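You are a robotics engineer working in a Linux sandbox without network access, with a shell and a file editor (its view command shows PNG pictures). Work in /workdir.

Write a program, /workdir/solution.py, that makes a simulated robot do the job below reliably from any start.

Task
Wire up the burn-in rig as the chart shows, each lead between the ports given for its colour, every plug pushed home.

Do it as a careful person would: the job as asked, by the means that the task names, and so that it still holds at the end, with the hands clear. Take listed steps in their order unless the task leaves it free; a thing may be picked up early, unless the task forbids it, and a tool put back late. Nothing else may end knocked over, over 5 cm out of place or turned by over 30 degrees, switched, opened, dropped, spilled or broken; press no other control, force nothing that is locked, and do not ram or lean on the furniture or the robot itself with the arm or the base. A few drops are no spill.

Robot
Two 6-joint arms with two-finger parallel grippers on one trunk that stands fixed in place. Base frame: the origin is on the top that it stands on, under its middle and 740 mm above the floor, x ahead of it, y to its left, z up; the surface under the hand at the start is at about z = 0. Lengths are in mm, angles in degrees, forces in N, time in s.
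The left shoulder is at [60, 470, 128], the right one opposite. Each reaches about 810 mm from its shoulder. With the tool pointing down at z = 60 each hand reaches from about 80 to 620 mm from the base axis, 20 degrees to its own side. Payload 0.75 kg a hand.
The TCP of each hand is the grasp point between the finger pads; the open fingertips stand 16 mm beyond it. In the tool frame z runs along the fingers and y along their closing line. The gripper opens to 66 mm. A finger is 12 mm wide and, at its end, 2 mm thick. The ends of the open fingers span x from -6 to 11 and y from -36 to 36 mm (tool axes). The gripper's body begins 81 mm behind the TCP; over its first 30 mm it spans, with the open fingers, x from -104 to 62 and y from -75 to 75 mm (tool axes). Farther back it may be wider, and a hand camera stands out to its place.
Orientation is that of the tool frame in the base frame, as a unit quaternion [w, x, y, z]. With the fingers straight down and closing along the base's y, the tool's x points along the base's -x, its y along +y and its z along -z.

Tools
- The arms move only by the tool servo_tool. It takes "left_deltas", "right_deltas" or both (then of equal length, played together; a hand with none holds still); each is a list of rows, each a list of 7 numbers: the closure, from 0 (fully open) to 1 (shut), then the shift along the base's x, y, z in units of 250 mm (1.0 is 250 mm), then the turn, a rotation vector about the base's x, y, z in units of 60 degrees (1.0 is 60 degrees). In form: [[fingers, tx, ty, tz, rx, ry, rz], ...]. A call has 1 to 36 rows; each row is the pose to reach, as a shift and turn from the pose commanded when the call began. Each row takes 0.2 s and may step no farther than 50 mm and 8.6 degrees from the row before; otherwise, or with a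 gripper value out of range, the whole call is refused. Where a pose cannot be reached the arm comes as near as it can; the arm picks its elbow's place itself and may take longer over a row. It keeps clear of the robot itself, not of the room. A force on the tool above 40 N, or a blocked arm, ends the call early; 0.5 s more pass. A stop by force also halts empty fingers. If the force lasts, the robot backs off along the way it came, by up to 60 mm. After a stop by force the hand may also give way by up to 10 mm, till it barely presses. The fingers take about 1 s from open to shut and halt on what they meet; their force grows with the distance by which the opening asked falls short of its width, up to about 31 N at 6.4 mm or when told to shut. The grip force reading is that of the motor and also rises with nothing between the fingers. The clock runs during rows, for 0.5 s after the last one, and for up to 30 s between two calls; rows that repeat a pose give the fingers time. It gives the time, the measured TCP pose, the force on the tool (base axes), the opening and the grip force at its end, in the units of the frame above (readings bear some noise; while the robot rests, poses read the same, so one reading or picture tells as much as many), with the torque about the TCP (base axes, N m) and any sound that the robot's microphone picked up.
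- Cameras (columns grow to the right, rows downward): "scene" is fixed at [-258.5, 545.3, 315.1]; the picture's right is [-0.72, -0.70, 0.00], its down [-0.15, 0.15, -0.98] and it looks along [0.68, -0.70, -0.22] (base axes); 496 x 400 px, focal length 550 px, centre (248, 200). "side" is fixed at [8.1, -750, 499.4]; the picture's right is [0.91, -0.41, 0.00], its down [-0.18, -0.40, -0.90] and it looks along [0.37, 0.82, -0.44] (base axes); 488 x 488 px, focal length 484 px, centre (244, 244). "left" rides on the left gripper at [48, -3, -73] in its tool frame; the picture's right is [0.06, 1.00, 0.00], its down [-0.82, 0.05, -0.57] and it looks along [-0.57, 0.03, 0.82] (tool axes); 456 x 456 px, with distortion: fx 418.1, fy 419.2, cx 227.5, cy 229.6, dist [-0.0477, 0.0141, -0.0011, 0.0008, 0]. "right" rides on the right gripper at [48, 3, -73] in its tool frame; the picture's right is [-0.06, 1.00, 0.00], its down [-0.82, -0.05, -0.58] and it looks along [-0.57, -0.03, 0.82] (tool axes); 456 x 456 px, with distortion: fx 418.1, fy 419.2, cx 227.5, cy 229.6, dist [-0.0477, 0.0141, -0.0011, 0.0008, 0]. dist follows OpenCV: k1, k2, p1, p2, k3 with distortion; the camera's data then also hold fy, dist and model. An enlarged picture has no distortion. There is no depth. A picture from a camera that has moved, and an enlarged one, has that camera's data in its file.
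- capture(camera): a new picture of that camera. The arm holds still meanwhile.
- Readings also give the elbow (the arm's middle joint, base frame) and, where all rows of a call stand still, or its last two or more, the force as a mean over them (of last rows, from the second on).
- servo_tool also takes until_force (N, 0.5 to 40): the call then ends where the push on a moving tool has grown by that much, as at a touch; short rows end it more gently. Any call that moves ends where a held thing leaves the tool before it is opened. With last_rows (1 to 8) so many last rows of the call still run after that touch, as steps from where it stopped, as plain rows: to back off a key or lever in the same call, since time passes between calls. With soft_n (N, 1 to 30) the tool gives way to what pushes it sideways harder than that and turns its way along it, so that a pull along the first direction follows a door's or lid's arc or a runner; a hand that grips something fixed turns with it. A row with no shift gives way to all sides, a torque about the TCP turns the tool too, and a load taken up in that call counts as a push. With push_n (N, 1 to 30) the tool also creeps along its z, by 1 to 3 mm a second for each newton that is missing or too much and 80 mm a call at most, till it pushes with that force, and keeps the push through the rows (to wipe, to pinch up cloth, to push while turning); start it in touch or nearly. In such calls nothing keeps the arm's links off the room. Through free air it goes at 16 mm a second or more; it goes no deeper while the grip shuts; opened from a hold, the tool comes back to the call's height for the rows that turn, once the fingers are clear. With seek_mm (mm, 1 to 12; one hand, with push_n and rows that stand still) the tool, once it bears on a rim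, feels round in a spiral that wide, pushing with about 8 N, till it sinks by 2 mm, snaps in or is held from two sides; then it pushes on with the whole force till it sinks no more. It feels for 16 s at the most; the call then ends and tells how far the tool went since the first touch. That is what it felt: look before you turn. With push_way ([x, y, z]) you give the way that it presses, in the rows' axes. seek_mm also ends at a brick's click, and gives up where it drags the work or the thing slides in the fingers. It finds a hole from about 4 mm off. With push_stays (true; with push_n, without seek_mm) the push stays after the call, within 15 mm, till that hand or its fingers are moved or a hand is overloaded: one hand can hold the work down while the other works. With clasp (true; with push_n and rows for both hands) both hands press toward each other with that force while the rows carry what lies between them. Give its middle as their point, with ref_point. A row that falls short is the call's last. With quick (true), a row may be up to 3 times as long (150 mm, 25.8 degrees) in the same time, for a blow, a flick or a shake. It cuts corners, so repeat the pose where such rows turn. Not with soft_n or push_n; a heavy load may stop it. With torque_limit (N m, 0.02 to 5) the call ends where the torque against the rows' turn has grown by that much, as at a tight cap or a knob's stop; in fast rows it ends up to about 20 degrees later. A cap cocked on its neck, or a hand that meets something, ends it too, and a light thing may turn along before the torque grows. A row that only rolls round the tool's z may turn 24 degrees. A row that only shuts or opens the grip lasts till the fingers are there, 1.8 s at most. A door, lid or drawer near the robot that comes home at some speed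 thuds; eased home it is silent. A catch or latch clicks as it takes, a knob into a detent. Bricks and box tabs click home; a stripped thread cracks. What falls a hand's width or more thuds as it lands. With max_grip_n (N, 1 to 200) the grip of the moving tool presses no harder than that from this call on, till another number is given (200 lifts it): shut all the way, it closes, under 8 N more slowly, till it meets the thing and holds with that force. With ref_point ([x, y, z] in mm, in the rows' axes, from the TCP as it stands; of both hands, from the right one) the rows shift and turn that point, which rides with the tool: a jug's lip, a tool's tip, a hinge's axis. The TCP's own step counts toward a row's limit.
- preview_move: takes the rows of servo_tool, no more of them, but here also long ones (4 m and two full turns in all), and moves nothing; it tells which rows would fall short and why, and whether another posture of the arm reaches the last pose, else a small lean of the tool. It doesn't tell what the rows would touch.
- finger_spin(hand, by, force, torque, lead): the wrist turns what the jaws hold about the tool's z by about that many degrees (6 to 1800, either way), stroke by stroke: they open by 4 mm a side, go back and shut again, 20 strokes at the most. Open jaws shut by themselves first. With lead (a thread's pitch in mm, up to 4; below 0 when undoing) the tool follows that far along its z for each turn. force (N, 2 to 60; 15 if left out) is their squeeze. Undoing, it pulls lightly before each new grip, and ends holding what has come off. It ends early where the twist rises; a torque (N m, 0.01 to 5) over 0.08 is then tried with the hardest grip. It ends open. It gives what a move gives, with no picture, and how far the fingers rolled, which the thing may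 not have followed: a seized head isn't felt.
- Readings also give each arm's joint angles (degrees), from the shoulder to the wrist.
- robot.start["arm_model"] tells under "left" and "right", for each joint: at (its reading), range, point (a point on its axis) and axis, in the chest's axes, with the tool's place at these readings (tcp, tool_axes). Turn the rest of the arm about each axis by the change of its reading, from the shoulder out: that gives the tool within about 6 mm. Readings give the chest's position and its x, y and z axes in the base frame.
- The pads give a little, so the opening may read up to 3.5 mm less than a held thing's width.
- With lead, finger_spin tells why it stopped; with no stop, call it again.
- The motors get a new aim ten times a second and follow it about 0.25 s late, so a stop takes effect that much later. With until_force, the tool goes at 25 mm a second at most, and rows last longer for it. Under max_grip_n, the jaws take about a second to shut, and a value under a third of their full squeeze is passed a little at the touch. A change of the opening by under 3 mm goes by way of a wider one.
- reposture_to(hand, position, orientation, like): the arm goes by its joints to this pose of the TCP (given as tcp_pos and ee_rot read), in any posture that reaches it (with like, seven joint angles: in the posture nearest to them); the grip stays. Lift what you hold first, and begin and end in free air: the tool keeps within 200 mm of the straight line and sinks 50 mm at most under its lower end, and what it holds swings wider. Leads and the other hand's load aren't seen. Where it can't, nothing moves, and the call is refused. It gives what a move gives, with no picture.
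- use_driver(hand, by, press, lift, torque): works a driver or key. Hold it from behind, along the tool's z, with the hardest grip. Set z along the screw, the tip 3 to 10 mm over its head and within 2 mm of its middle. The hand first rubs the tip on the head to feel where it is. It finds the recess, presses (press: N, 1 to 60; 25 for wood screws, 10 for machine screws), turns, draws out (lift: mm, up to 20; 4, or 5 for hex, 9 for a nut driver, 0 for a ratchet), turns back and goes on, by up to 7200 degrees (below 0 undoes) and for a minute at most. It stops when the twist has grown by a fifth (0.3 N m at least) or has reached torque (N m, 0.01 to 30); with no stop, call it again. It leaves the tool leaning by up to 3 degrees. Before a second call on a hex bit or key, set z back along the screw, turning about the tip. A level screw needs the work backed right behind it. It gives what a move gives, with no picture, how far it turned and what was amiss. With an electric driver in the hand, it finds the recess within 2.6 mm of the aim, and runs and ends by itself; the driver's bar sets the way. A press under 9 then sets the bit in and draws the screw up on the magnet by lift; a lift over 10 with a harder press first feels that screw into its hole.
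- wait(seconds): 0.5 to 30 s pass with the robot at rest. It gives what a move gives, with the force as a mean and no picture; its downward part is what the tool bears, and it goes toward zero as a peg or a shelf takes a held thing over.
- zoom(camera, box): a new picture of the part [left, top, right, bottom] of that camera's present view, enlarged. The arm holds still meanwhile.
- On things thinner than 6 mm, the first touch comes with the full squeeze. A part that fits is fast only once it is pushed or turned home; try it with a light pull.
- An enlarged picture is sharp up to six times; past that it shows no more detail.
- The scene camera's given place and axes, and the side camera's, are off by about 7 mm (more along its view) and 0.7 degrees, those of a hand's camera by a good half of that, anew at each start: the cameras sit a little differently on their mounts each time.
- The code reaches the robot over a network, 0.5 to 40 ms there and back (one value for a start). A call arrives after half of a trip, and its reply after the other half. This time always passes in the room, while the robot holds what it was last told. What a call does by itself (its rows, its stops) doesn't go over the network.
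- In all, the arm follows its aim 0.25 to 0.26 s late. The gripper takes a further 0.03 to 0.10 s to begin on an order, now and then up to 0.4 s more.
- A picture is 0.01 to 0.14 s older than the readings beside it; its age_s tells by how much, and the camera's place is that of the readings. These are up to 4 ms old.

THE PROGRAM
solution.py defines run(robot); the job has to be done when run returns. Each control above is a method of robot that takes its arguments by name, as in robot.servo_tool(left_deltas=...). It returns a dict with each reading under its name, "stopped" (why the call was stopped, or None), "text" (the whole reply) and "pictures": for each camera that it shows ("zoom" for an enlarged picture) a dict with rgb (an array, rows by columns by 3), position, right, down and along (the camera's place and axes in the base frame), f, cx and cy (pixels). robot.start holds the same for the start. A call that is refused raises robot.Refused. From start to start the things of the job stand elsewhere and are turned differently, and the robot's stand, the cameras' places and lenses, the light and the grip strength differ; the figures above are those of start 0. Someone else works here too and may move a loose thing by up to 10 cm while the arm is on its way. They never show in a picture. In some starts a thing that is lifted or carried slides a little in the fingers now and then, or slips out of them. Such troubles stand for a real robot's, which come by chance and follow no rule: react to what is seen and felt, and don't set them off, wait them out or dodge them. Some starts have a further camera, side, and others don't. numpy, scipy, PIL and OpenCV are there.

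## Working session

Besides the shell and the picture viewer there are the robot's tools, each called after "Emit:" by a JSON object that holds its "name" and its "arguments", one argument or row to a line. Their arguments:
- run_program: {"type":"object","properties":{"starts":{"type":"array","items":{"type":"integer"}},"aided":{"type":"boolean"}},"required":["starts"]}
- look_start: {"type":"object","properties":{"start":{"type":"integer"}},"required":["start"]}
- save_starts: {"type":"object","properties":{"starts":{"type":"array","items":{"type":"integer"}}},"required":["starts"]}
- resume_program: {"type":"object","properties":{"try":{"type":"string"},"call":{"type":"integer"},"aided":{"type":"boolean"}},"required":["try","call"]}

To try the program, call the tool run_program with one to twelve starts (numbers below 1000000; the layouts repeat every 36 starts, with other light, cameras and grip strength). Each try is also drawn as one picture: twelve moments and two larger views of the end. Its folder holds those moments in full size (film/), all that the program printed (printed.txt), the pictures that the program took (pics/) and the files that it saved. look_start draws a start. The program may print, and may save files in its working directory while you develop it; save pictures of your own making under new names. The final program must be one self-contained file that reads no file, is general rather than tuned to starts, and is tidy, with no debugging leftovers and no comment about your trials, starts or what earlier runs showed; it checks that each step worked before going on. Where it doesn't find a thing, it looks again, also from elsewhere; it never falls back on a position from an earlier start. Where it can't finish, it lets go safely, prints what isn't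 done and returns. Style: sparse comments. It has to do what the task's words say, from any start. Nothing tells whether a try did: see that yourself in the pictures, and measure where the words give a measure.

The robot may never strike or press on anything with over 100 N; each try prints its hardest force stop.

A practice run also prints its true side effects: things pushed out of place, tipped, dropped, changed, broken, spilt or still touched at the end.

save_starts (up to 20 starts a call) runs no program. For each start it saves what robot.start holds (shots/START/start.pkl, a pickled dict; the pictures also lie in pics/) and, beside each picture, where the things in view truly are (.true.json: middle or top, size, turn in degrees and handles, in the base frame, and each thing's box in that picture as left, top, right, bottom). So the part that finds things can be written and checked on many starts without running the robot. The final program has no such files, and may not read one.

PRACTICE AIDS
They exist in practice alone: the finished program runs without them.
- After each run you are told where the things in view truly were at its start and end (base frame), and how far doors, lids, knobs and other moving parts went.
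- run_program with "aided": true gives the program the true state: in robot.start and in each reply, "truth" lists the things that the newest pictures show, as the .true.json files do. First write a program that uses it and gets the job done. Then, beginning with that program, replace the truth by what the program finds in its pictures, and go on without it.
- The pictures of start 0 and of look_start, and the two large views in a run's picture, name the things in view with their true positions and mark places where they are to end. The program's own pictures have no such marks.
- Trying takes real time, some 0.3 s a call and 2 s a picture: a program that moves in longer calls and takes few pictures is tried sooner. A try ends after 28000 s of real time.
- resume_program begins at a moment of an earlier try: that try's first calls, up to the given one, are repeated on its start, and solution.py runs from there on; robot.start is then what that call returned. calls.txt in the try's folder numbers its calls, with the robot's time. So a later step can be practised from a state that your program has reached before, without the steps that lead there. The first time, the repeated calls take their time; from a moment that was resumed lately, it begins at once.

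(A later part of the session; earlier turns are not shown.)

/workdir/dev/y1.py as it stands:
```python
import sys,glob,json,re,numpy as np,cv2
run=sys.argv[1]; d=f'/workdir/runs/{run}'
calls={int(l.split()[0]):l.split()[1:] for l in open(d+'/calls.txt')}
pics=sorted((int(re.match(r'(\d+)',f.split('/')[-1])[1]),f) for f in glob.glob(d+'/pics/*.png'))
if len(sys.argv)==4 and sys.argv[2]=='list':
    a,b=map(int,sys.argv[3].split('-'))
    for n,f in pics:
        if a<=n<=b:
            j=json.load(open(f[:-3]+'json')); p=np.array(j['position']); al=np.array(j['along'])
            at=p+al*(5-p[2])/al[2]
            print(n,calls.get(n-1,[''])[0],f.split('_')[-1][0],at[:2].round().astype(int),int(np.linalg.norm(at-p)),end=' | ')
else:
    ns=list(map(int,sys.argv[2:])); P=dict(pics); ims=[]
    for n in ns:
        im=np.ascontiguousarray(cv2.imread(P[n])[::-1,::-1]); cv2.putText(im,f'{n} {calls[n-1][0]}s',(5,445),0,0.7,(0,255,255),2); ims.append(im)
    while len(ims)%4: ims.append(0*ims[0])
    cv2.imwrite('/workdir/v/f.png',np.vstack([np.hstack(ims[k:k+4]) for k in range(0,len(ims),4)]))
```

View /workdir/v/f.png

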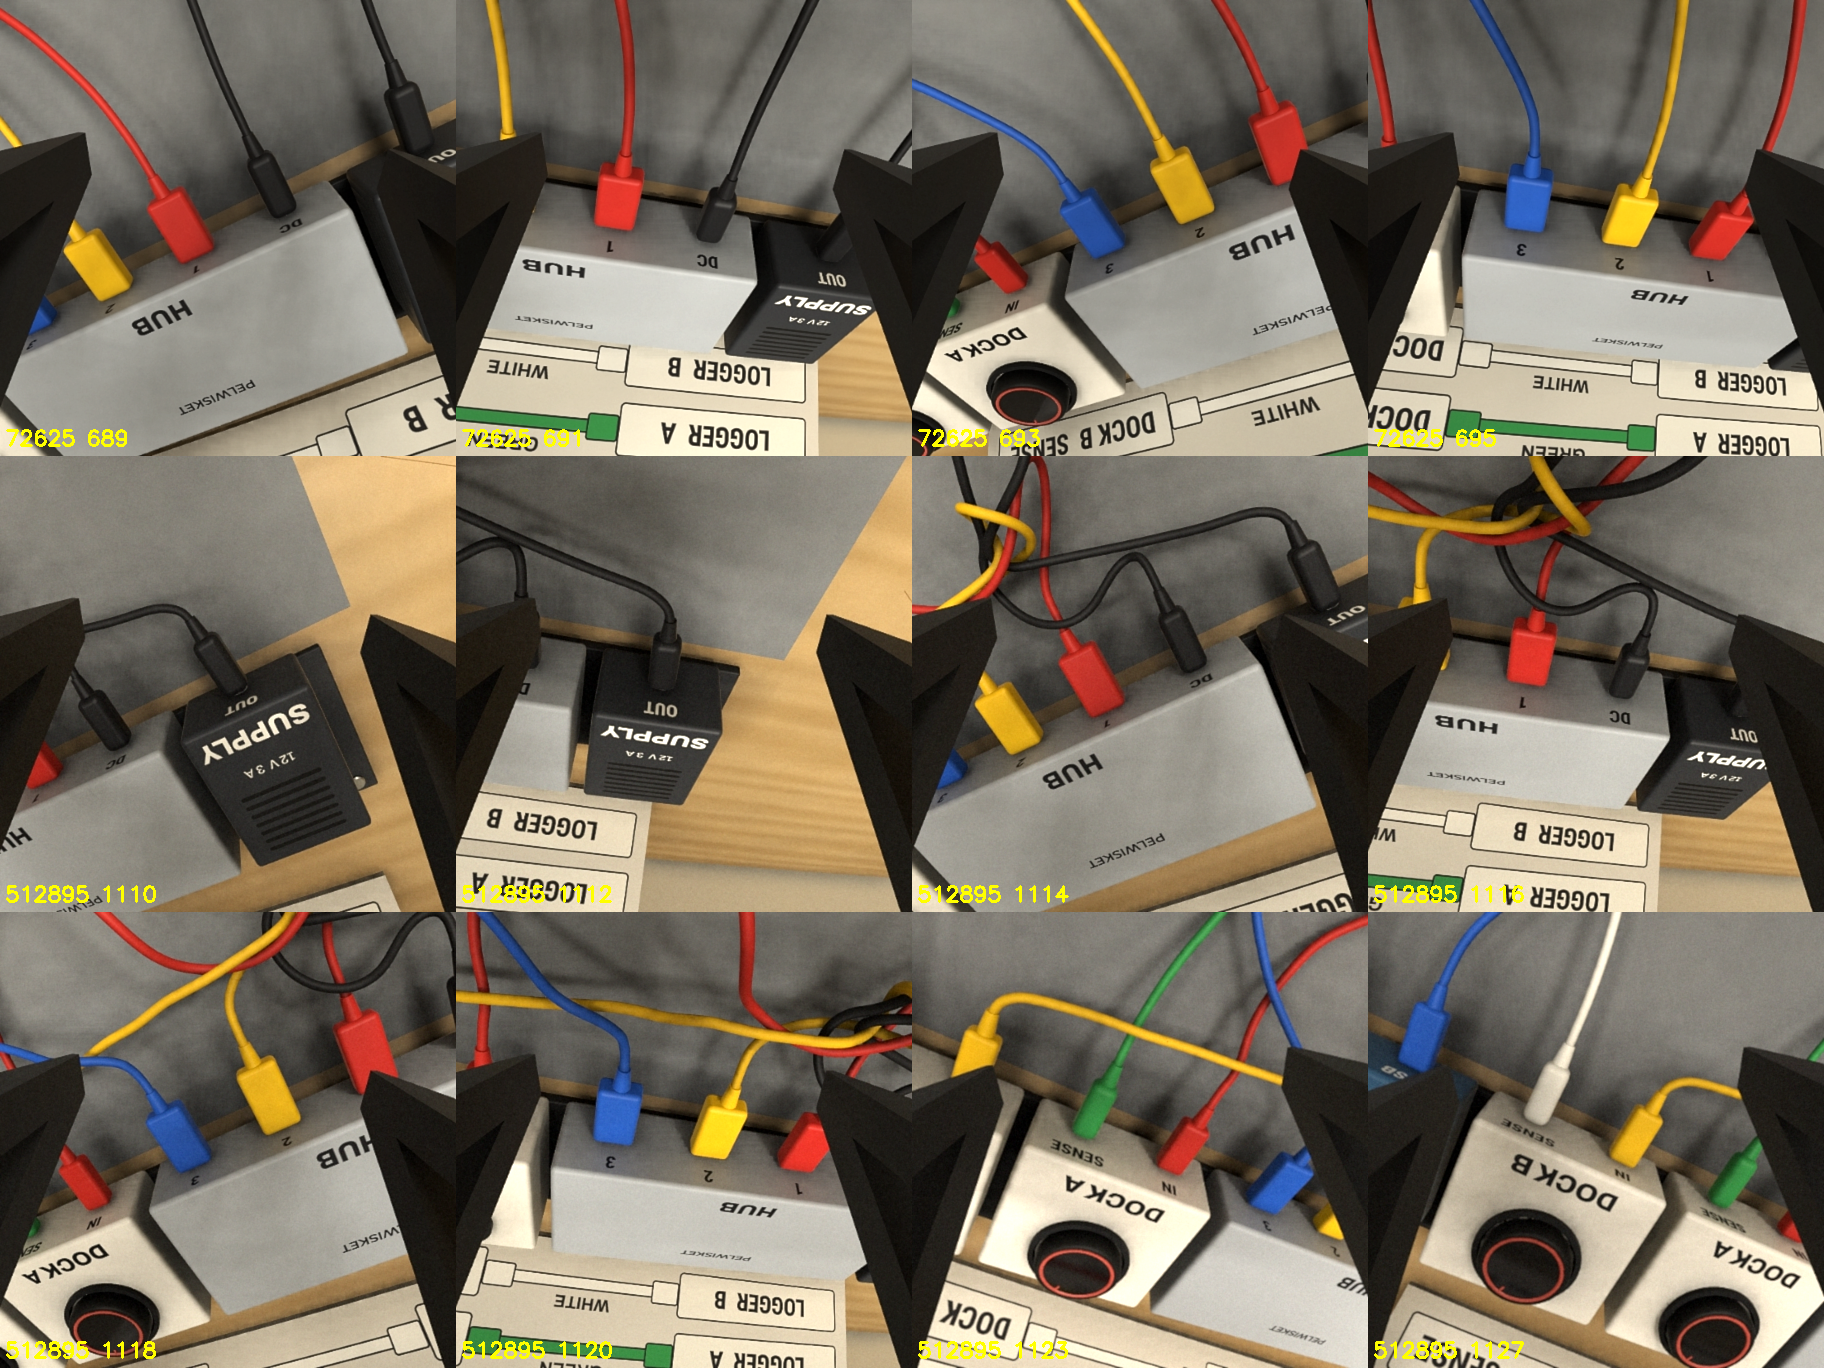

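```bash
cd /workdir; cat runs/041_*/calls.txt | cut -d' ' -f4- | sort | uniq -c | sort -rn | head; grep -n "print(" solution.py; sed -n '/^def run/,$p' solution.py; python3 dev/y1.py 041_start512895 list 380-1100
```

```text
   6188 servo_tool
   2622 capture
1925:                print('Trying again:', trouble)
1936:        print('Stopped:', trouble)
1940:        print('Not done:', ', '.join(todo) or 'the last check of the plugs')
def run(robot):
    job, done = Job(robot), False
    try:
        done = job.run()
        job.use(None)
    except job.faults as trouble:
        print('Stopped:', trouble)
        job.recover()
    if not done:
        todo = [f'no plug in {port}' for port in PORTS if port not in job.bench.seated]
        print('Not done:', ', '.join(todo) or 'the last check of the plugs')
387 654.5 l [485  85] 152 | 400 671.5 r [361 -13] 193 | 402 673.8 r [351 -49] 209 | 404 676.2 r [339 -33] 182 | 407 688.1 r [ 342 -100] 193 | 416 711.8 r [ 507 -132] 167 | 433 734.5 r [430 -64] 329 | 435 737.0 r [ 299 -110] 375 | 437 742.0 r [ 262 -338] 380 | 439 744.1 r [ 407 -357] 322 | 441 747.5 r [ 418 -211] 324 | 444 749.8 l [426  79] 332 | 446 751.7 l [301  42] 381 | 448 766.8 l [325 254] 377 | 450 769.6 l [425 280] 326 | 452 772.5 l [402  -4] 190 | 455 782.6 l [440 -21] 203 | 457 785.3 l [419 -63] 199 | 459 787.7 l [507 -29] 207 | 476 810.5 l [428  75] 335 | 478 813.3 l [301  46] 379 | 480 815.4 l [327 252] 379 | 482 818.7 l [425 279] 326 | 485 822.9 r [425 -62] 324 | 487 833.7 r [ 300 -110] 377 | 489 837.2 r [ 262 -339] 380 | 491 839.8 r [ 407 -357] 320 | 493 843.3 r [ 419 -210] 325 | 496 853.0 l [409 -83] 209 | 499 856.7 l [450 -81] 230 | 501 859.5 l [441 -42] 200 | 503 864.2 l [464 -73] 169 | 517 882.2 l [430  76] 336 | 519 885.6 l [303  43] 380 | 521 891.7 l [327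 251] 380 | 523 895.0 l [425 280] 326 | 527 904.8 r [426 -62] 325 | 529 907.6 r [ 300 -110] 377 | 531 910.7 r [ 260 -338] 379 | 533 913.1 r [ 406 -356] 320 | 535 915.0 r [ 419 -212] 324 | 538 920.4 l [390  74] 187 | 540 923.4 l [408  75] 211 | 542 926.6 l [381 107] 201 | 544 929.6 l [401 129] 170 | 554 946.1 l [477 226] 145 | 565 963.3 l [399  18] 190 | 567 965.3 l [406  21] 198 | 569 967.8 l [413 -18] 198 | 571 970.3 l [427  47] 194 | 573 972.4 l [445  43] 200 | 575 974.7 l [452   3] 204 | 578 985.9 l [443 -63] 197 | 590 1006.6 l [474 208] 203 | 592 1012.7 l [489 236] 219 | 594 1014.5 l [471  87] 205 | 596 1017.7 l [484 115] 212 | 599 1022.2 r [477 -38] 207 | 601 1024.8 r [480 -66] 209 | 603 1027.5 r [ 473 -108] 205 | 605 1030.1 r [ 482 -136] 211 | 607 1031.9 r [ 471 -243] 201 | 610 1035.6 r [ 483 -273] 215 | 612 1037.8 r [432 -58] 335 | 614 1041.2 r [ 298 -109] 374 | 616 1043.3 r [ 262 -339] 380 | 618 1045.4 r [ 408 -355] 320 | 620 1050.5 r [ 418 -213] 323 | 623 1052.6 l [427  79] 331 | 625 1054.9 l [301  44] 379 | 627 1057.4 l [326 251] 381 | 629 1068.5 l [423 280] 323 | 632 1071.2 r [452 -90] 202 | 634 1074.7 r [ 441 -134] 218 | 636 1080.7 r [ 427 -113] 189 | 638 1083.3 r [ 395 -140] 161 | 647 1098.3 r [ 496 -126] 153 | 663 1122.2 r [430 -61] 329 | 665 1124.1 r [ 300 -109] 376 | 667 1127.2 r [ 261 -340] 381 | 669 1130.2 r [ 406 -357] 319 | 671 1132.8 r [ 418 -212] 324 | 674 1137.4 l [426  76] 332 | 676 1138.7 l [303  42] 382 | 678 1142.0 l [327 253] 379 | 681 1146.6 l [424 278] 325 | 684 1150.8 r [ 419 -432] 184 | 686 1153.8 r [ 420 -456] 206 | 688 1155.2 r [ 446 -423] 195 | 690 1158.3 r [ 327 -176] 186 | 692 1161.5 r [ 338 -197] 209 | 694 1164.1 r [ 349 -159] 193 | 696 1167.3 r [ 414 -141] 199 | 706 1181.2 r [500  17] 162 | 719 1201.1 r [537  11] 199 | 731 1219.0 r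 [495  17] 158 | 743 1243.1 r [500  19] 160 | 757 1277.5 r [540  12] 202 | 777 1303.9 r [490 -39] 299 | 779 1306.3 r [345 -84] 341 | 781 1311.3 r [ 297 -316] 350 | 783 1313.5 r [ 455 -339] 294 | 785 1317.1 r [ 465 -189] 289 | 788 1319.3 l [481  58] 297 | 790 1321.3 l [355  23] 344 | 792 1335.7 l [364 233] 340 | 794 1338.5 l [466 258] 289 | 798 1348.8 r [ 402 -231] 182 | 800 1351.4 r [ 416 -244] 203 | 802 1353.6 r [ 405 -200] 197 | 805 1356.3 l [426  38] 195 | 807 1361.4 l [453  18] 201 | 809 1363.5 l [435 -33] 213 | 811 1367.1 l [465 -84] 205 | 820 1378.5 l [511 174] 176 | 830 1395.2 l [432  72] 341 | 832 1398.8 l [300  43] 378 | 835 1404.5 l [328 253] 380 | 837 1407.6 l [422 277] 324 | 840 1413.3 r [428 -63] 326 | 842 1415.0 r [ 298 -109] 374 | 844 1418.2 r [ 261 -341] 381 | 846 1421.3 r [ 407 -357] 321 | 848 1424.3 r [ 419 -210] 322 | 850 1427.4 r [ 353 -242] 185 | 852 1430.0 r [ 346 -266] 217 | 854 1431.7 r [ 384 -255] 195 | 856 1434.9 r [ 435 -297] 205 | 866 1447.9 r [428 -61] 328 | 868 1454.7 r [ 298 -108] 375 | 870 1457.3 r [ 262 -340] 380 | 872 1460.8 r [ 408 -355] 321 | 874 1467.6 r [ 419 -213] 324 | 878 1471.0 l [425  77] 332 | 880 1473.3 l [302  43] 379 | 882 1475.1 l [327 252] 380 | 884 1480.2 l [424 279] 325 | 887 1482.5 r [ 355 -170] 191 | 889 1486.0 r [ 371 -191] 213 | 891 1488.2 r [ 370 -140] 204 | 893 1490.2 r [ 388 -126] 165 | 901 1502.3 r [523  13] 181 | 912 1527.5 r [519  18] 177 | 929 1551.0 r [ 352 -230] 183 | 931 1554.9 r [ 344 -256] 217 | 933 1557.2 r [ 379 -242] 193 | 935 1560.7 r [ 429 -278] 182 | 945 1571.9 r [427 -61] 326 | 947 1574.2 r [ 299 -108] 374 | 949 1576.7 r [ 260 -340] 379 | 951 1585.7 r [ 407 -358] 319 | 953 1588.3 r [ 417 -210] 323 | 956 1591.7 l [426  80] 331 | 958 1596.4 l [302  43] 380 | 960 1598.9 l [326 252] 378 | 962 1600.5 l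 [423 277] 323 | 965 1606.0 r [ 365 -218] 195 | 967 1607.6 r [ 354 -256] 237 | 969 1610.0 r [ 403 -236] 210 | 972 1613.6 r [ 431 -259] 181 | 982 1630.3 r [ 489 -223] 152 | 993 1646.2 r [428 -61] 328 | 995 1650.1 r [ 298 -108] 377 | 997 1651.8 r [ 260 -340] 380 | 999 1654.2 r [ 406 -357] 320 | 1001 1656.8 r [ 418 -211] 324 | 1004 1659.9 l [428  77] 333 | 1006 1662.9 l [302  43] 381 | 1008 1666.0 l [328 253] 380 | 1010 1669.2 l [422 278] 325 | 1013 1675.5 r [ 375 -287] 184 | 1015 1678.5 r [ 383 -311] 207 | 1017 1681.6 r [ 397 -269] 195 | 1019 1684.3 r [ 438 -263] 176 | 1027 1693.4 r [ 488 -169] 154 | 1038 1713.7 r [ 357 -346] 186 | 1040 1716.6 r [ 346 -371] 214 | 1042 1719.9 r [ 386 -359] 195 | 1044 1723.0 r [ 374 -323] 186 | 1046 1726.3 r [ 370 -349] 212 | 1048 1729.3 r [ 404 -326] 196 | 1050 1732.7 r [ 442 -349] 177 | 1058 1745.7 r [ 481 -303] 148 | 1068 1761.8 r [ 471 -222] 203 | 1070 1764.9 r [ 483 -251] 213 | 1072 1768.3 r [ 471 -283] 203 | 1074 1771.4 r [ 482 -314] 214 | 1076  r [ 472 -127] 204 | 1078  r [ 482 -158] 212 | 1093  r [476 -38] 210 | 1095  r [480 -65] 209 | 1098  l [471 129] 203 | 1100  l [486 157] 215 | 
```

View /workdir/runs/041_start512895/film.png

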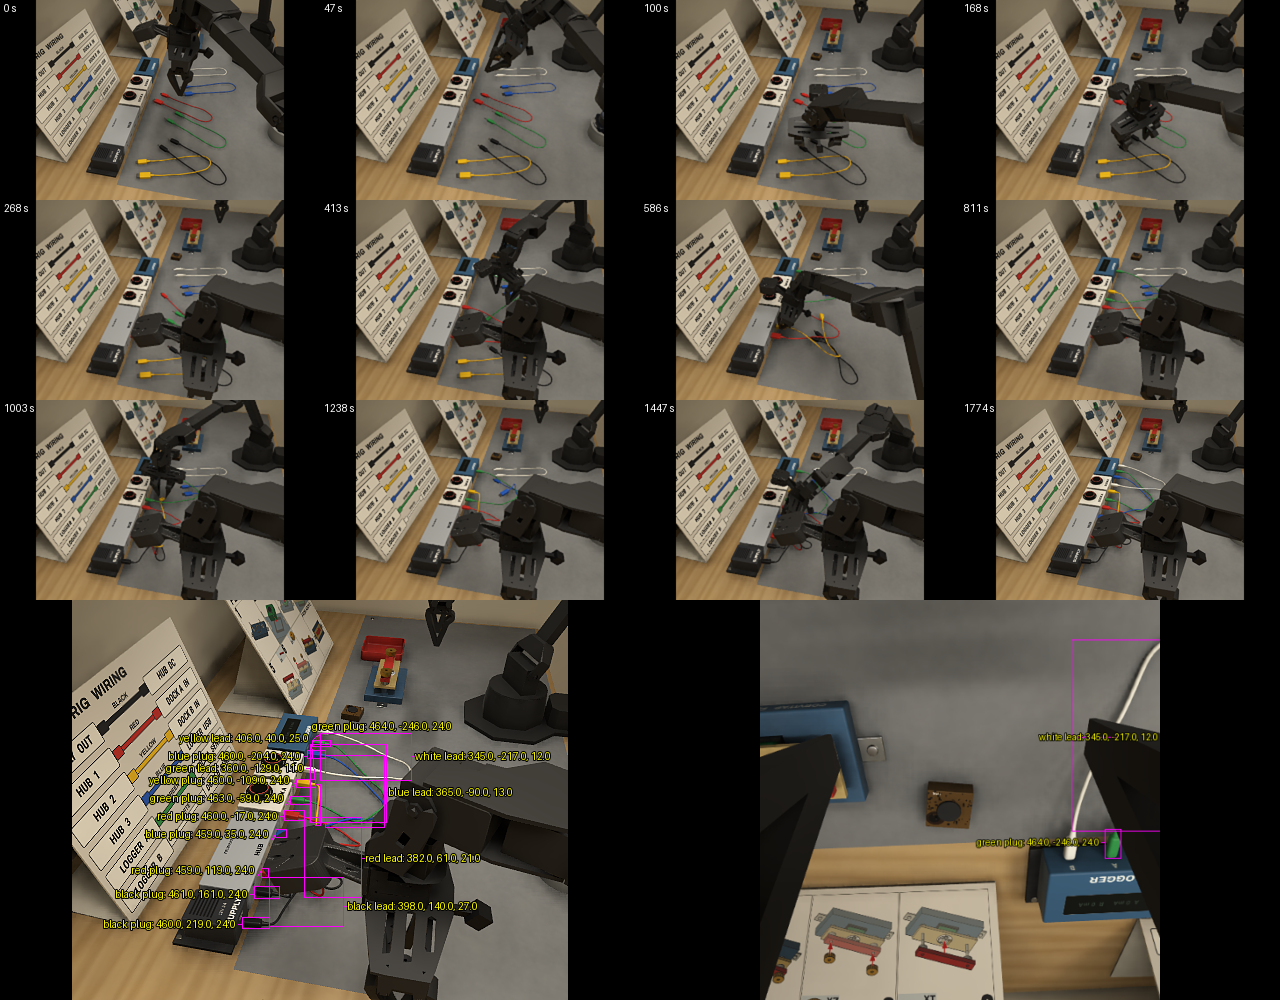

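```bash
cd /workdir; ls -t dev | head -20; cat runs/041_start512895/pics/706_*.json 2>/dev/null | head -c 900; echo; grep -n "^class \|    def " solution.py | sed -n '/class Job/,$p'; grep -n "capture\|\.look(" solution.py
```

```text
core.py
x_log.py
x_open.py
o1.txt
y3.py
y2.py
y1.py
w6.py
w7.py
x_res.py
w5.py
w4.py
x_ab.py
w3.py
w2.py
w1.py
x_tw.py
u4.py
u3.py
u2.py
{"position": [354.8, 35.4, 76.7], "right": [0.153, 0.9862, 0.0621], "down": [0.4276, -0.1228, 0.8956], "along": [0.8909, -0.1104, -0.4405], "f": 418.1, "cx": 227.5, "cy": 229.6, "fy": 419.2, "dist": [-0.0477, 0.0141, -0.0011, 0.0008, 0], "model": "radial", "age_s": 0.043}
1421:class Job:
1435:    def __init__(self, robot):
1445:    def use(self, arm):
1452:    def nearest(self, place):
1455:    def view_from(self, arm, T, seated=False):
1459:    def sweep(self, arm, stations, seated=False, z=5):
1471:    def begin(self):
1489:    def read_chart(self):
1499:    def survey(self):
1516:    def close_ups(self, arm, place, facing):
1538:    def inspect(self, arm, plug):
1552:    def direct_arm(self, plug, port, arms=None):
1562:    def fetching_arm(self, plug):
1568:    def handy(self, plug, port):
1572:    def first_move(self, layout, lead):
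1574:        def cost(strain, moves, _):
1582:    def plan(self):
1605:    def step(self):
1633:    def grasps(self, arm, plug, port, clutter):
1647:    def confirm(self, arm, plug, grasp):
1656:    def descend(self, arm, T):
1671:    def straddle(self, arm, plug, grasp):
1683:    def pick(self, arm, plug, grasp):
1707:    def in_hand(self, arm, held):
1715:        def merit(fit):
1730:    def push(self, arm, held, mouth):
1732:        def hand_at(x):
1735:        def tip():
1759:    def plug_in(self, arm, held, port):
1761:        def hand_at(x, z=0):
1782:    def let_go(self, arm):
1791:    def lay_down(self, arm, plug, held, port, shifts):
1793:        def hand_for(laid):
1815:    def nudge(self, arm, plug, grasp):
1820:        def cost(shift):
1838:    def check(self, ports):
1851:    def check_port(self, arm, port, views):
1869:    def press_in(self, arm, port, plug, views):
1888:    def recover(self):
1899:    def run(self):
603:        view = self.view(picture or self.listen(self.robot.capture(camera=self.side))['pictures'][self.side])
1457:        return arm.look().without([] if seated else self.bench.seated.values())
1473:        first = {arm: [arm.look(self.robot.start['pictures'][arm.side])] for arm in self.arms}
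1478:                    views.append(arm.look())
1711:        view = arm.look()
```

```bash
cd /workdir; sed -n '1380,1930p' solution.py
```

```text
        return any(not self.open_ports(colour) and distance(course, way).min() < 15
                   and norm(course[[0, -1]] - way[1]).sum() > max(LEAD - 25, norm(course[[0, -1]] - way[0]).sum())
                   for colour, course in self.courses.items())

    def move(self, plug, goal):
        layout = self.layout()
        lead = layout.leads[plug.colour].after(plug, goal)
        self.courses[plug.colour], self.under = lead.course, layout.after(lead).under
        self.loose = [p for p in self.loose if p.colour != plug.colour] + lead.loose
        if goal.port:
            self.seated[goal.port] = goal


def squared(plug, gap):
    """A plug in the hand's frame once the pads have closed on it, or None if they have closed on something else."""
    slack = -0.2 if 'usb' in plug.kind else 0.3
    fits = [k for k, size in ((1, plug.width), (2, plug.height)) if -2 < gap - size < slack]
    if not fits:
        return None
    k = max(fits, key=lambda k: abs(plug.T[1, k]))
    ahead = unit(plug.T[:3, 0] * [1, 0, 1])
    side = Y * np.sign(-ahead[0])
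    R = np.transpose([ahead, side, np.cross(ahead, side)]) @ turn(X * 90 * (k == 2 and 'usb' in plug.kind))
    return plug.at(pose(plug.middle * [1, 0, 1] - R @ plug.centre, R))


def takes(arm, grasp):
    return headroom(grasp.T, grasp.gap, 3) > -1 and arm.reaches(grasp.T, above(grasp.T))


def serves(arm, held, port):
    """Whether the arm can plug in what it holds like this."""
    T = socket(port) @ inverse(held.T)
    return (held.T[1, 1] > 0.7 and headroom(T, 25, 3) > 0
            and arm.reaches(moved(T, 6 * X), moved(T, [-45, 0, CARRY_Z - PORT_Z])))


def as_held(plug, grasp):
    return squared(plug.at(inverse(grasp.T) @ plug.T), plug.breadth - 1)


class Job:
    BLOCKED = 2.2
    # middle and reach of the bench
    WHOLE = (-200, 10), 460
    # shifts of a plug: to nudge it clear, to park it out of another lead's way, to bring it within reach of an arm
    NUDGES = np.array([s for s in product((-25, 0, 25, 50), (-40, -22, 0, 22, 40), [0]) if any(s)], float)
    PARKS = lattice((-35, 0, 30, 60), np.arange(-120, 121, 15))
    RELAYS = lattice(np.arange(-130, 181, 22), np.arange(-300, 301, 15))
    # what each hand's camera looks at to cover the bench: x, y, distance, lean, yaw
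    STATIONS = {'left': [(-90, 120, 300, 35, -25), (-210, 100, 360, 15, -35), (-190, 290, 360, 12, -10),
                         (-80, 290, 300, 30, 15)],
                'right': [(-90, -20, 300, 35, 25), (-220, -60, 360, 12, 20), (-220, -250, 360, 15, -40),
                          (-90, -290, 300, 28, -15), (-90, -150, 300, 30, 0)]}

    def __init__(self, robot):
        self.robot, self.bench = robot, Bench()
        self.arms = [Arm(robot, 'left'), Arm(robot, 'right')]
        self.out = list(self.arms)
        self.tries, self.doubts = dict.fromkeys(PORTS, 0), dict.fromkeys(PORTS, 0)
        self.surveyed, self.doubted, self.searches, self.pressed = False, None, 0, []
        self.chance = np.random.default_rng(0)
        # a fit that has too little to go on ends in one of the last three
        self.faults = Trouble, robot.Refused, ValueError, LookupError, cv2.error

    def use(self, arm):
        """Take the other arm out of the way."""
        others, self.out = [a for a in self.out if a is not arm], list(self.arms)
        for other in others:
            other.travel(other.base @ pose([260, 390 * other.sign, 220], attitude(0)))
        self.out = [arm]

    def nearest(self, place):
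        return sorted(self.arms, key=lambda arm: -arm.sign * carry(inverse(arm.base), place)[1])

    def view_from(self, arm, T, seated=False):
        arm.travel(T)
        return arm.look().without([] if seated else self.bench.seated.values())

    def sweep(self, arm, stations, seated=False, z=5):
        """A picture for each station, from as near its direction as the arm can come."""
        self.use(arm)
        arm.opening, views = GAP, []
        changes = sorted(product(range(0, 31, 6), range(-75, 76, 15)), key=lambda c: 2.5 * c[0] + abs(c[1]))
        for x, y, distance, lean, yaw in stations:
            poses = (arm.vantage(np.array([x, y, z]), distance, lean + a, yaw + b) for a, b in changes)
            T = next((T for T in poses if T is not None), None)
            if T is not None:
                views.append(self.view_from(arm, T, seated))
        return views

    def begin(self):
        """Calibrate both arms against the rig, and their cameras against their fingers."""
        first = {arm: [arm.look(self.robot.start['pictures'][arm.side])] for arm in self.arms}
        for arm, views in first.items():
            for x, y, tilt in ((300, 150, 10), (260, 120, 20), (300, 220, 5), (340, 130, -5), (240, 180, 15)):
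                if not arm.fixes:
                    arm.move(pose([x, y * arm.sign, 200], attitude(tilt)), hold=1)
                    views.append(arm.look())
            if not arm.fixes:
                raise Trouble('the rig was not found')
        for arm, views in first.items():
            y = carry(arm.base, [400, 0, 0])[1] + arm.sign * np.array([130, 0, 150, 240, 190])
            for extra in (0, 12, -12):
                views += self.sweep(arm, zip((-60, -90, -150, -80, -40), y, (200, 300, 340, 280, 170),
                                             (52, 38, 25, 30, 25), arm.sign * np.array([-10, -35, 0, 25, -50]) + extra))
                if arm.find_fingers(views):
                    break

    def read_chart(self):
        """Look along the back of the rig until every name on the chart has been read."""
        entries = []
        for (z, lean), y in product(((140, 65), (90, 52), (190, 72)), (-150, -70, 120, 200, 280, 30, -230)):
            for view in self.sweep(self.nearest([0, y, 0])[0], [(130 + 0.36 * z, y, 410, lean, 0)], z=z):
                entries += chart_entries(view)
            if chart := wiring(entries):
                return CHART.update(chart)
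        raise Trouble('the chart could not be read')

    def survey(self):
        """Look the bench over. A missing plug is sought at each lump of its colour, and next time from elsewhere."""
        bench, views = self.bench, []
        shift = np.array([(0, 0, 0, 0, 0), (45, -40, -50, 20, 15), (-70, 70, 40, -8, -20)][self.searches % 3])
        for arm in sorted(self.arms, key=lambda a: a not in self.out):
            views += self.sweep(arm, self.STATIONS[arm.side] + shift * [1, arm.sign, 1, 1, arm.sign])
        bench.note(views, *self.WHOLE)
        for colour in bench.missing():
            places = blobs([view.without(bench.loose) for view in views], colour, *self.WHOLE)
            for place in places[:2 + self.searches]:
                if colour in bench.missing():
                    with suppress(Unseen):
                        self.close_ups(self.nearest(place)[0], place, (0, 60, -60)[self.searches % 3])
        bench.follow_cables(views)
        self.surveyed, self.searches = True, self.searches + 1 if bench.missing() else 0
        return views

    def close_ups(self, arm, place, facing):
        """Three pictures of a place from directions far enough apart to show how high things lie."""
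        self.use(arm)
        options = [(attitude(lean, yaw)[:, 2], yaw, arm.vantage(place, 175, lean, yaw))
                   for lean in (8, 22, 35, 47, 58) for yaw in range(-120, 121, 20)]
        options = [o for o in options if o[2] is not None]
        if len(options) < 3:
            raise Unseen
        rays, yaws = np.array([o[0] for o in options]), np.array([o[1] for o in options])
        triples = np.array(list(combinations(range(len(options)), 3)))
        a, b, c = rays[triples.T]
        spread = norm(np.cross(b - a, c - a)) / norm(np.array([b - a, c - b, a - c])).max(0)
        merit = 4 * np.minimum(spread, 0.5) + rays[triples, 2].mean(1) * -1.5 - np.ptp(yaws[triples], axis=1) / 400
        merit += (rays[triples] @ attitude(25, facing)[:, 2]).max(1)
        chosen = sorted(triples[merit.argmax()], key=lambda k: yaws[k])
        if abs(yaws[chosen[0]] - facing) < abs(yaws[chosen[2]] - facing):
            chosen.reverse()
        arm.opening = GAP
        views = [self.view_from(arm, options[k][2]) for k in chosen]
        self.bench.note(views, place, 100)
        return views

    def inspect(self, arm, plug):
        """The plug as it lies now, and what is around it."""
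        for _ in range(2):
            views, before = self.close_ups(arm, plug.middle - 6 * plug.T[:3, 0], plug.yaw), plug
            alike = [p for p in self.bench.loose if (p.colour, p.kind) == (plug.colour, plug.kind)]
            plug = min(alike, key=lambda p: norm(p.middle - before.middle), default=None)
            if plug is None:
                break
            if norm(plug.middle - before.middle) < 25:
                return plug, Clutter(views, plug.middle - 6 * plug.T[:3, 0], self.bench.plugs())
            if len(self.bench.open_ports(plug.colour)) == 2:
                break
        raise Unseen

    def direct_arm(self, plug, port, arms=None):
        """An arm that can both take the plug and plug it in, if there is one."""
        if plug.cornered:
            plug = plug.at(moved(plug.T, -40 * X))
        for tilt, arm in product((25, 32, 15, 3), arms or self.nearest((plug.middle + socket(port)[:3, 3]) / 2)):
            grasp = Grasp(plug.middle, plug.yaw, tilt)
            if takes(arm, grasp) and serves(arm, as_held(plug, grasp), port):
                return arm
        return None

    def fetching_arm(self, plug):
        """The nearest arm that can take the plug at all."""
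        arms = self.nearest(plug.middle)
        return next((arm for flip, arm, tilt in product((0, 180), arms, (25, 32, 15, 3))
                     if takes(arm, Grasp(plug.middle, plug.yaw + flip, tilt))), arms[0])

    def handy(self, plug, port):
        """Whether one arm could take a plug from here to its port, even if it came to lie a little differently."""
        return all(self.direct_arm(plug.at(moved(plug.T, [6, y, 0, 0, 0, -y])), port) for y in (-10, 10))

    def first_move(self, layout, lead):
        """Which plug goes in first, and where. A woven lead may draw into a knot, so its longer move comes last."""
        def cost(strain, moves, _):
            plug, port = moves[0]
            return (strain + 0.6 * sum(not self.direct_arm(*move) for move in moves)
                    + woven * norm(plug.middle - seated_in(port).middle) / 75)

        woven = any(abs(layout.under[lead.colour, o.colour][0]) > 1 for o in layout.others(lead) if not o.loose)
        return min(lead.ways, key=lambda way: cost(*way))[1][0]

    def plan(self):
        """The plug to move next, its port, and the shifts to choose from if it is only to be laid elsewhere."""
        layout = self.bench.layout()
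        outlook = {lead: cost + 2 * len(lead.loose) + 0.5 * max(sum(map(self.tries.get, CHART[lead.colour])) - 8, 0)
                   for lead, cost in layout.outlook.items()}
        lead, best = min(outlook, key=outlook.get), (0.9, None)
        if len(lead.loose) == 2 and layout.outlook[lead] > 1.2:
            for plug, port in (move for other in outlook for move in other.errands):
                for _, ease, laid in layout.places(plug, self.PARKS)[:5]:
                    ease -= 0.8 * self.tries[port]
                    if ease > best[0]:
                        ease -= 0.7 * (self.handy(plug, port) and not self.handy(laid, port))
                        best = max(best, (ease, (plug, port, self.PARKS)), key=lambda offer: offer[0])
        if best[1]:
            return best[1]
        plug, port = self.first_move(layout, lead)
        # where nudging has not freed it, a plug that crowds it is taken away
        for neighbour, its_port in (move for other in outlook if other is not lead for move in other.errands):
            if self.doubts[port] < -1 and self.tries[its_port] < self.tries[port] and crowds(neighbour, plug) > 0.3:
                return neighbour, its_port, self.RELAYS
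        taut = any(norm(p.tail - seated_in(port).tail) > LEAD - 20 for p in lead.loose if p is not plug)
        return plug, port, self.RELAYS if taut and not self.tries[port] else None

    def step(self):
        """Bring one plug nearer to its port."""
        plug, port, shifts = self.plan()
        self.tries[port] += 1
        arm = self.direct_arm(plug, port) or self.fetching_arm(plug)
        plug, clutter = self.inspect(arm, plug)
        if (self.direct_arm(plug, port) or arm) is not arm and not self.direct_arm(plug, port, [arm]):
            arm = self.direct_arm(plug, port)
            plug, clutter = self.inspect(arm, plug)
        grasps, doubt = self.grasps(arm, plug, port, clutter), self.doubts[port]
        grasp = next((g for g in grasps if g.firm), None)
        blocked = grasp is None or grasp.harm + doubt > self.BLOCKED
        if blocked:
            grasp = min(grasps, key=lambda g: g.cost + g.firm * max(doubt, 0) + min(doubt, 0) * self.chance.random())
        self.confirm(arm, plug, grasp)
        self.surveyed, self.doubts[port] = False, min(doubt, 0) - 0.8 if blocked else max(doubt, 0) + 1.2
        self.straddle(arm, plug, grasp)
        if blocked:
            return self.nudge(arm, plug, grasp)
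        held = self.pick(arm, plug, grasp)
        self.doubts[port] = 0
        if shifts is None and serves(arm, held, port) and self.plug_in(arm, held, port):
            self.bench.move(plug, seated_in(port))
            self.let_go(arm)
            self.surveyed = bool(self.bench.open_ports(plug.colour))
        else:
            self.lay_down(arm, plug, held, port, self.RELAYS if shifts is None else shifts)

    def grasps(self, arm, plug, port, clutter):
        """The grasps that this arm can make, the best first. Those from which it can plug in count as better."""
        tried, found = set(), []
        for grasp in clutter.grasps(plug):
            kind = grasp.yaw, grasp.tilt, grasp.cant, grasp.firm
            entry = moved(grasp.T, grasp.run * turn(Z * plug.yaw)[:, 0])
            if kind not in tried and min(headroom(T, grasp.gap, 3) for T in (entry, grasp.T)) > -1:
                tried.add(kind)
                if takes(arm, grasp):
                    found.append(grasp)
        if not found:
            raise Trouble(f'there is no way to get at the {plug.colour} plug')
        return sorted(found, key=lambda g: g.cost + 1.5 * (not serves(arm, as_held(plug, g), port)))

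    def confirm(self, arm, plug, grasp):
        """Look from just above that the plug is still there, unless it has since been found in the same place."""
        arm.opening = grasp.gap + 14
        now = plug.fitted([self.view_from(arm, above(grasp.T), seated=True)], [3, 3, 0.3, 1, 1, 6])
        shifted = now.match < 0.3 or norm((now.middle - plug.middle) @ plug.T[:3, :3] / [5, 2.5, 5]) > 1
        if shifted and (self.doubted is None or norm(self.doubted.middle - plug.middle) > 2):
            self.doubted = plug
            raise Unseen

    def descend(self, arm, T):
        """Says whether the fingers got all the way down."""
        way = T[:3, 2]
        near = moved(T, -14 * way)
        arm.move(near, speed=45)
        for _ in range(3):
            if abs(between(arm.hand, near)[:3] @ T[:3, 1]) < 0.8:
                break
            arm.arrive(near, way)
        arm.move(T, speed=18, touch=4)
        high = between(T, arm.hand)[2]
        if abs(high) > 1.2 and (high < 3.8 or arm.force[2] < 3):
            arm.arrive(T, way, 3)
        return between(T, arm.hand)[2] < 3.8

    def straddle(self, arm, plug, grasp):
        """Bring the open fingers down around a plug; wider, if one of them lands on it."""
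        entry = moved(grasp.T, grasp.run * turn(Z * plug.yaw)[:, 0])
        if grasp.run:
            arm.move(above(entry), speed=80)
        for wider in (0, 3.2, 6.4):
            arm.opening = grasp.gap + wider
            if self.descend(arm, entry):
                break
        if grasp.run:
            arm.move(grasp.T, speed=20, touch=4)

    def pick(self, arm, plug, grasp):
        """Grip and lift the plug. Gives it with its pose in the hand's frame."""
        # a light touch shows whether a cable is caught too; if so, take hold above it
        light = max(plug.breadth - 1.5, 9)
        arm.grip(light)
        if arm.gap > plug.breadth + 0.6:
            arm.grip(grasp.gap + 2)
            for _ in range(3):
                if abs(arm.arrive(moved(grasp.T, max(plug.middle[2] - grasp.low - 0.5, 1.5) * Z), Z, 2)[2]) < 0.7:
                    break
            arm.grip(light)
        if arm.gap > plug.breadth + 0.6:
            raise Trouble(f'something is caught with the {plug.colour} plug')
        arm.grip(HOLD)
        held = squared(plug.at(inverse(arm.hand) @ plug.T), arm.gap)
        if not held:
            raise Trouble(f'the fingers closed to {arm.gap} mm on the {plug.colour} plug')
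        ahead = turn(Z * plug.yaw)[:, 0]
        back = -40 * X if plug.cornered else -grasp.back * ahead
        slides = back.any() and not self.bench.tautens(plug.middle, back)
        clear = moved(arm.hand, back + 1.5 * Z if slides else -6 * ahead + 8 * Z)
        arm.move(clear, moved(clear, 28 * Z), speed=50)
        return held

    def in_hand(self, arm, held):
        """Look where the plug sits in the fingers, and correct held by that. Gives the picture, or None if unsure."""
        if arm.gap < 6:
            raise Trouble(f'the {held.colour} plug slipped out of the fingers')
        view = arm.look()
        view.hide_only_pads(arm.gap)
        expected = held.at(view.hand @ held.T)

        def merit(fit):
            """Only a very good match is believed if it means that the plug has slid far."""
            slip = inverse(expected.T) @ fit.T
            x, _, z = abs(carry(slip, held.tip * X) - held.tip * X)
            return fit.match + fit.match ** 8 / 2 - 0.02 * x - 0.05 * z - 0.015 * abs(turn_of(slip[:3, :3])[1])

        guesses = [expected.at(expected.shifted(np.array([4 * slide, 0, slide, 0, pitch, 0])))
                   for pitch, slide in product((0, -14, 14), (0, -1, 1))]
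        plug = max((guess.fitted([view], [1.5, 0.5, 1, 1, 6, 1], (3, 1.5, 0.8)) for guess in guesses), key=merit)
        # in the shade of the fingers white looks like the mat
        if plug.match < 0.45 or plug.fill < 0.8 and plug.colour != 'white':
            return None
        held.T = inverse(view.hand) @ plug.T
        return view

    def push(self, arm, held, mouth):
        """Put the tip in the mouth of a port and press until the plug snaps home. Says whether it did."""
        def hand_at(x):
            return moved(mouth, x * X) @ inverse(held.T)

        def tip():
            return carry(arm.hand @ held.T, held.tip * X) - mouth[:3, 3]

        arm.heard.discard('snap')
        for slack in np.linspace(0.6, 1.4, 9):
            arm.arrive(hand_at(-held.tip - 2), X)
            if abs(tip()[1:]).max() < slack:
                arm.move(hand_at(4 - held.tip), speed=10, touch=0)
                if norm(tip()[1:]) < 1.9 or tip()[0] > 3.2:
                    break
        else:
            return False
        for force in (3, 6, 9, 12, 15):
            before = tip()[0]
            arm.press(hand_at(min(before - held.tip + 4, 2)), force * X)
            if 'snap' in arm.heard:
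                # the snap comes a little short of home
                arm.press(hand_at(2), max(force + 2, 9) * X)
                return True
            on_rim = tip()[0] - before < 0.5 and before < 1 and force > 3
            if on_rim or tip()[0] > held.tip + 4.5:
                break
        return False

    def plug_in(self, arm, held, port):
        """Says whether the plug is now home; if not, it is still in the hand."""
        def hand_at(x, z=0):
            return moved(socket(port), [x, 0, z]) @ inverse(held.T)

        mark = next(m for m in MARKS if m.name == port)
        arm.travel(hand_at(-45, CARRY_Z - PORT_Z), speed=120, above=CARRY_Z - 5)
        arm.move(hand_at(-held.tip - 24), hand_at(-held.tip - 14), speed=60, hold=1)
        for offset in ((0, 0, 0), (0, 0, 0.9), (0, 0, -0.9), (0, 1, 0), (0, -1, 0)):
            view = self.in_hand(arm, held)
            if view is None or headroom(hand_at(0), arm.gap, 0) < 0 or arm.posture(hand_at(3), elbow=25) is None:
                break
            mouth = moved(socket(port), offset)
            uv, score = mark.find(view, 10)
            if score > 0.7:
                steps = view.px(mark.place + mark.axes) - view.px(mark.place)
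                mouth = moved(mouth, np.linalg.solve(steps.T, uv - view.px(mark.place)) @ mark.axes)
            if self.push(arm, held, mouth):
                return True
            arm.move(hand_at(-held.tip - 14), speed=30, hold=1)
        arm.move(moved(arm.hand, [-15, 0, 25]), speed=60)
        return False

    def let_go(self, arm):
        """Ease off, open the fingers a little and draw them back."""
        if arm.opening <= max(HOLD, arm.gap - 0.5):
            arm.send([moved(arm.command, between(arm.command, arm.aim(arm.q, np.zeros(6))) * s) for s in (0.5, 1)])
            arm.grip(arm.gap + 9)
        T = arm.hand
        if T[2, 3] < 70:
            arm.move(moved(T, -16 * T[:3, 2]), above(T), speed=70)

    def lay_down(self, arm, plug, held, port, shifts):
        """Lay the plug in a clear place, if possible one from where an arm can take it to its port."""
        def hand_for(laid):
            # a plug on edge is tipped over, one way or the other
            rolls = (0,) if abs(held.T[1, 1]) > 0.7 else (54, 126)[::(-1) ** self.tries[port]]
            poses = (laid.T @ pose(R=turn(Y * plug.dip) @ turn(X * roll)) @ inverse(held.T) for roll in rolls)
            poses = (moved(T, Z * max(1.5, 1.5 - headroom(T, arm.gap + 9))) for T in poses)
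            return next((T for T in poses if T[2, 3] < 35 and arm.reaches(T, moved(T, CARRY_Z * Z))), None)

        best, goal = np.inf, None
        for cost, _, laid in self.bench.layout().places(plug, shifts):
            if cost < best and hand_for(laid) is not None:
                cost += 0 if self.handy(laid, port) else 0.7 if shifts is self.PARKS else 4
                if cost < best:
                    best, goal = cost, laid
        if goal is None:
            raise Trouble(f'there is no place to lay the {plug.colour} plug')
        T = hand_for(goal)
        arm.travel(moved(T, (CARRY_Z - 5) * Z), speed=120, above=CARRY_Z - 5)
        arm.move(moved(T, 13 * Z), speed=90)
        arm.move(T, speed=30)
        self.bench.move(plug, goal)
        self.let_go(arm)

    def nudge(self, arm, plug, grasp):
        """Slide the plug a little way aside, so that it comes free of what lies on or against it."""
        layout = self.bench.layout()
        lead = layout.leads[plug.colour]

        def cost(shift):
            laid, passing = (plug.at(moved(plug.T, shift * share)) for share in (1, 0.4))
            return (sum(other.hinders(laid) for other in layout.others(lead)) + lead.after(plug, laid).strain
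                    + sum(crowds(p, passing) * (3 if p.port else 0.7) for p in self.bench.plugs() if p is not plug)
                    + 9 * ramp(abs(laid.middle[:2] - [-155, 20]), np.array([85, 300]), np.array([185, 450])).sum()
                    + norm(shift) / 100 + self.chance.random() / 3)

        arm.grip(plug.breadth - 2 if grasp.firm else HOLD)
        start = moved(grasp.T, (-6 if grasp.gap == HOLD else 1.5) * Z)
        for shift in sorted(self.NUDGES * (2 if plug.cornered else 1), key=cost):
            T = moved(start, shift)
            if headroom(T, arm.gap + 9) > 0 and arm.reaches(T, above(T)) and not self.bench.tautens(plug.middle, shift):
                arm.move(start, T, speed=35, touch=0)
                arm.move(moved(grasp.T, shift + 2 * Z), speed=20, touch=0)
                self.bench.move(plug, plug.at(moved(plug.T, shift)))
                break
        self.let_go(arm)

    def check(self, ports):
        """Look at these ports again. Says whether all their plugs were home."""
        verdicts = []
        for box in list(SHADES)[::1 if self.arms[0] in self.out else -1]:
            row = [port for port in PORTS if port.startswith(box) and port in ports]
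            for pair in (row[k:k + 2] for k in range(0, len(row), 2)):
                y = np.mean([PORTS[port][1] for port in pair])
                arm = self.nearest([0, y, 0])[0]
                stations = [(-25, y, 190, 15, -30 * arm.sign), (-15, y, 190, 42, 10 * arm.sign)]
                views = self.sweep(arm, stations, seated=True)
                verdicts += [self.check_port(arm, port, views) for port in pair]
        return all(verdicts)

    def check_port(self, arm, port, views):
        """Says whether the plug was home. One that stands out, is askew or is hard to see is gripped and pressed in."""
        bench, home = self.bench, seated_in(port)
        guesses = (home.at(home.T @ pose(x * X, turn(Z * yaw))) for x in (0, -6) for yaw in (0, -12, 12, -22, 22))
        plug = max((guess.fitted(views, [2, 0.5, 0.2, 3, 4, 5]) for guess in guesses), key=lambda p: p.score)
        hole = max((mark.find(view, 4)[1] for mark in MARKS if mark.name == port for view in views), default=0)
        seen, presses = plug.score > 0.5, self.pressed.count(port)
        there = seen or port in bench.seated and hole < 0.8
        snug = plug.T[0, 3] > -0.6 - presses and abs(plug.T[1:3, 0]).max() < 0.105 + 0.03 * presses ** 2
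        if there and port in bench.seated and (snug if seen else presses):
            return True
        if there and self.press_in(arm, port, plug if seen else home, views):
            bench.loose = [p for p in bench.loose if p.colour != home.colour or norm(p.middle - home.middle) > 15]
            bench.seated[port] = seated_in(port)
        elif bench.seated.pop(port, None):
            self.surveyed = False
        return False

    def press_in(self, arm, port, plug, views):
        """Says whether there was a plug to press."""
        others = [p for p in self.bench.plugs() if norm(p.middle - plug.middle) > 15]
        clutter = Clutter(views, plug.middle, [plug, *others])
        grasp = min(self.grasps(arm, plug, port, clutter), key=lambda g: g.cost + 50 * (not g.firm))
        arm.opening = grasp.gap
        arm.travel(above(grasp.T))
        self.pressed.append(port)
        self.straddle(arm, plug, grasp)
        arm.grip(HOLD)
        there = arm.gap > plug.height - 2
        if there:
            goal = socket(port) @ inverse(plug.T) @ arm.hand
            arm.move(goal, speed=8, touch=0)
            for force in (5, 9, 12):
                arm.press(goal, force * X)
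        self.let_go(arm)
        return there

    def recover(self):
        """Put down whatever a hand still holds."""
        self.surveyed = False
        for arm in self.arms:
            if arm.opening == HOLD and headroom(arm.hand, arm.gap) > 8:
                T = moved(arm.hand, min(-70 - arm.hand[0, 3], 0) * X)
                with suppress(*self.faults):
                    arm.move(T, moved(T, (6 - headroom(T, arm.gap + 9)) * Z), speed=50)
            with suppress(*self.faults):
                self.let_go(arm)

    def run(self):
        """Says whether every plug was seen to be home in the end."""
        self.begin()
        self.read_chart()
        for _ in range(120):
            try:
                if any('pop' in arm.heard for arm in self.arms):
                    for arm in self.arms:
                        arm.heard.clear()
                    self.pressed.clear()
                    self.check(list(self.bench.seated))
                elif len(self.bench.seated) == len(PORTS):
                    if self.check(PORTS) and not any('pop' in arm.heard for arm in self.arms):
                        return True
                elif not self.surveyed:
                    self.survey()
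                elif self.bench.loose:
                    self.step()
                elif self.searches < 9:
                    self.check(PORTS.keys() - self.bench.seated)
                    self.surveyed = False
                else:
                    break
            except Unseen:
                self.surveyed = False
            except self.faults as trouble:
                print('Trying again:', trouble)
                self.recover()
        return False


def run(robot):
```

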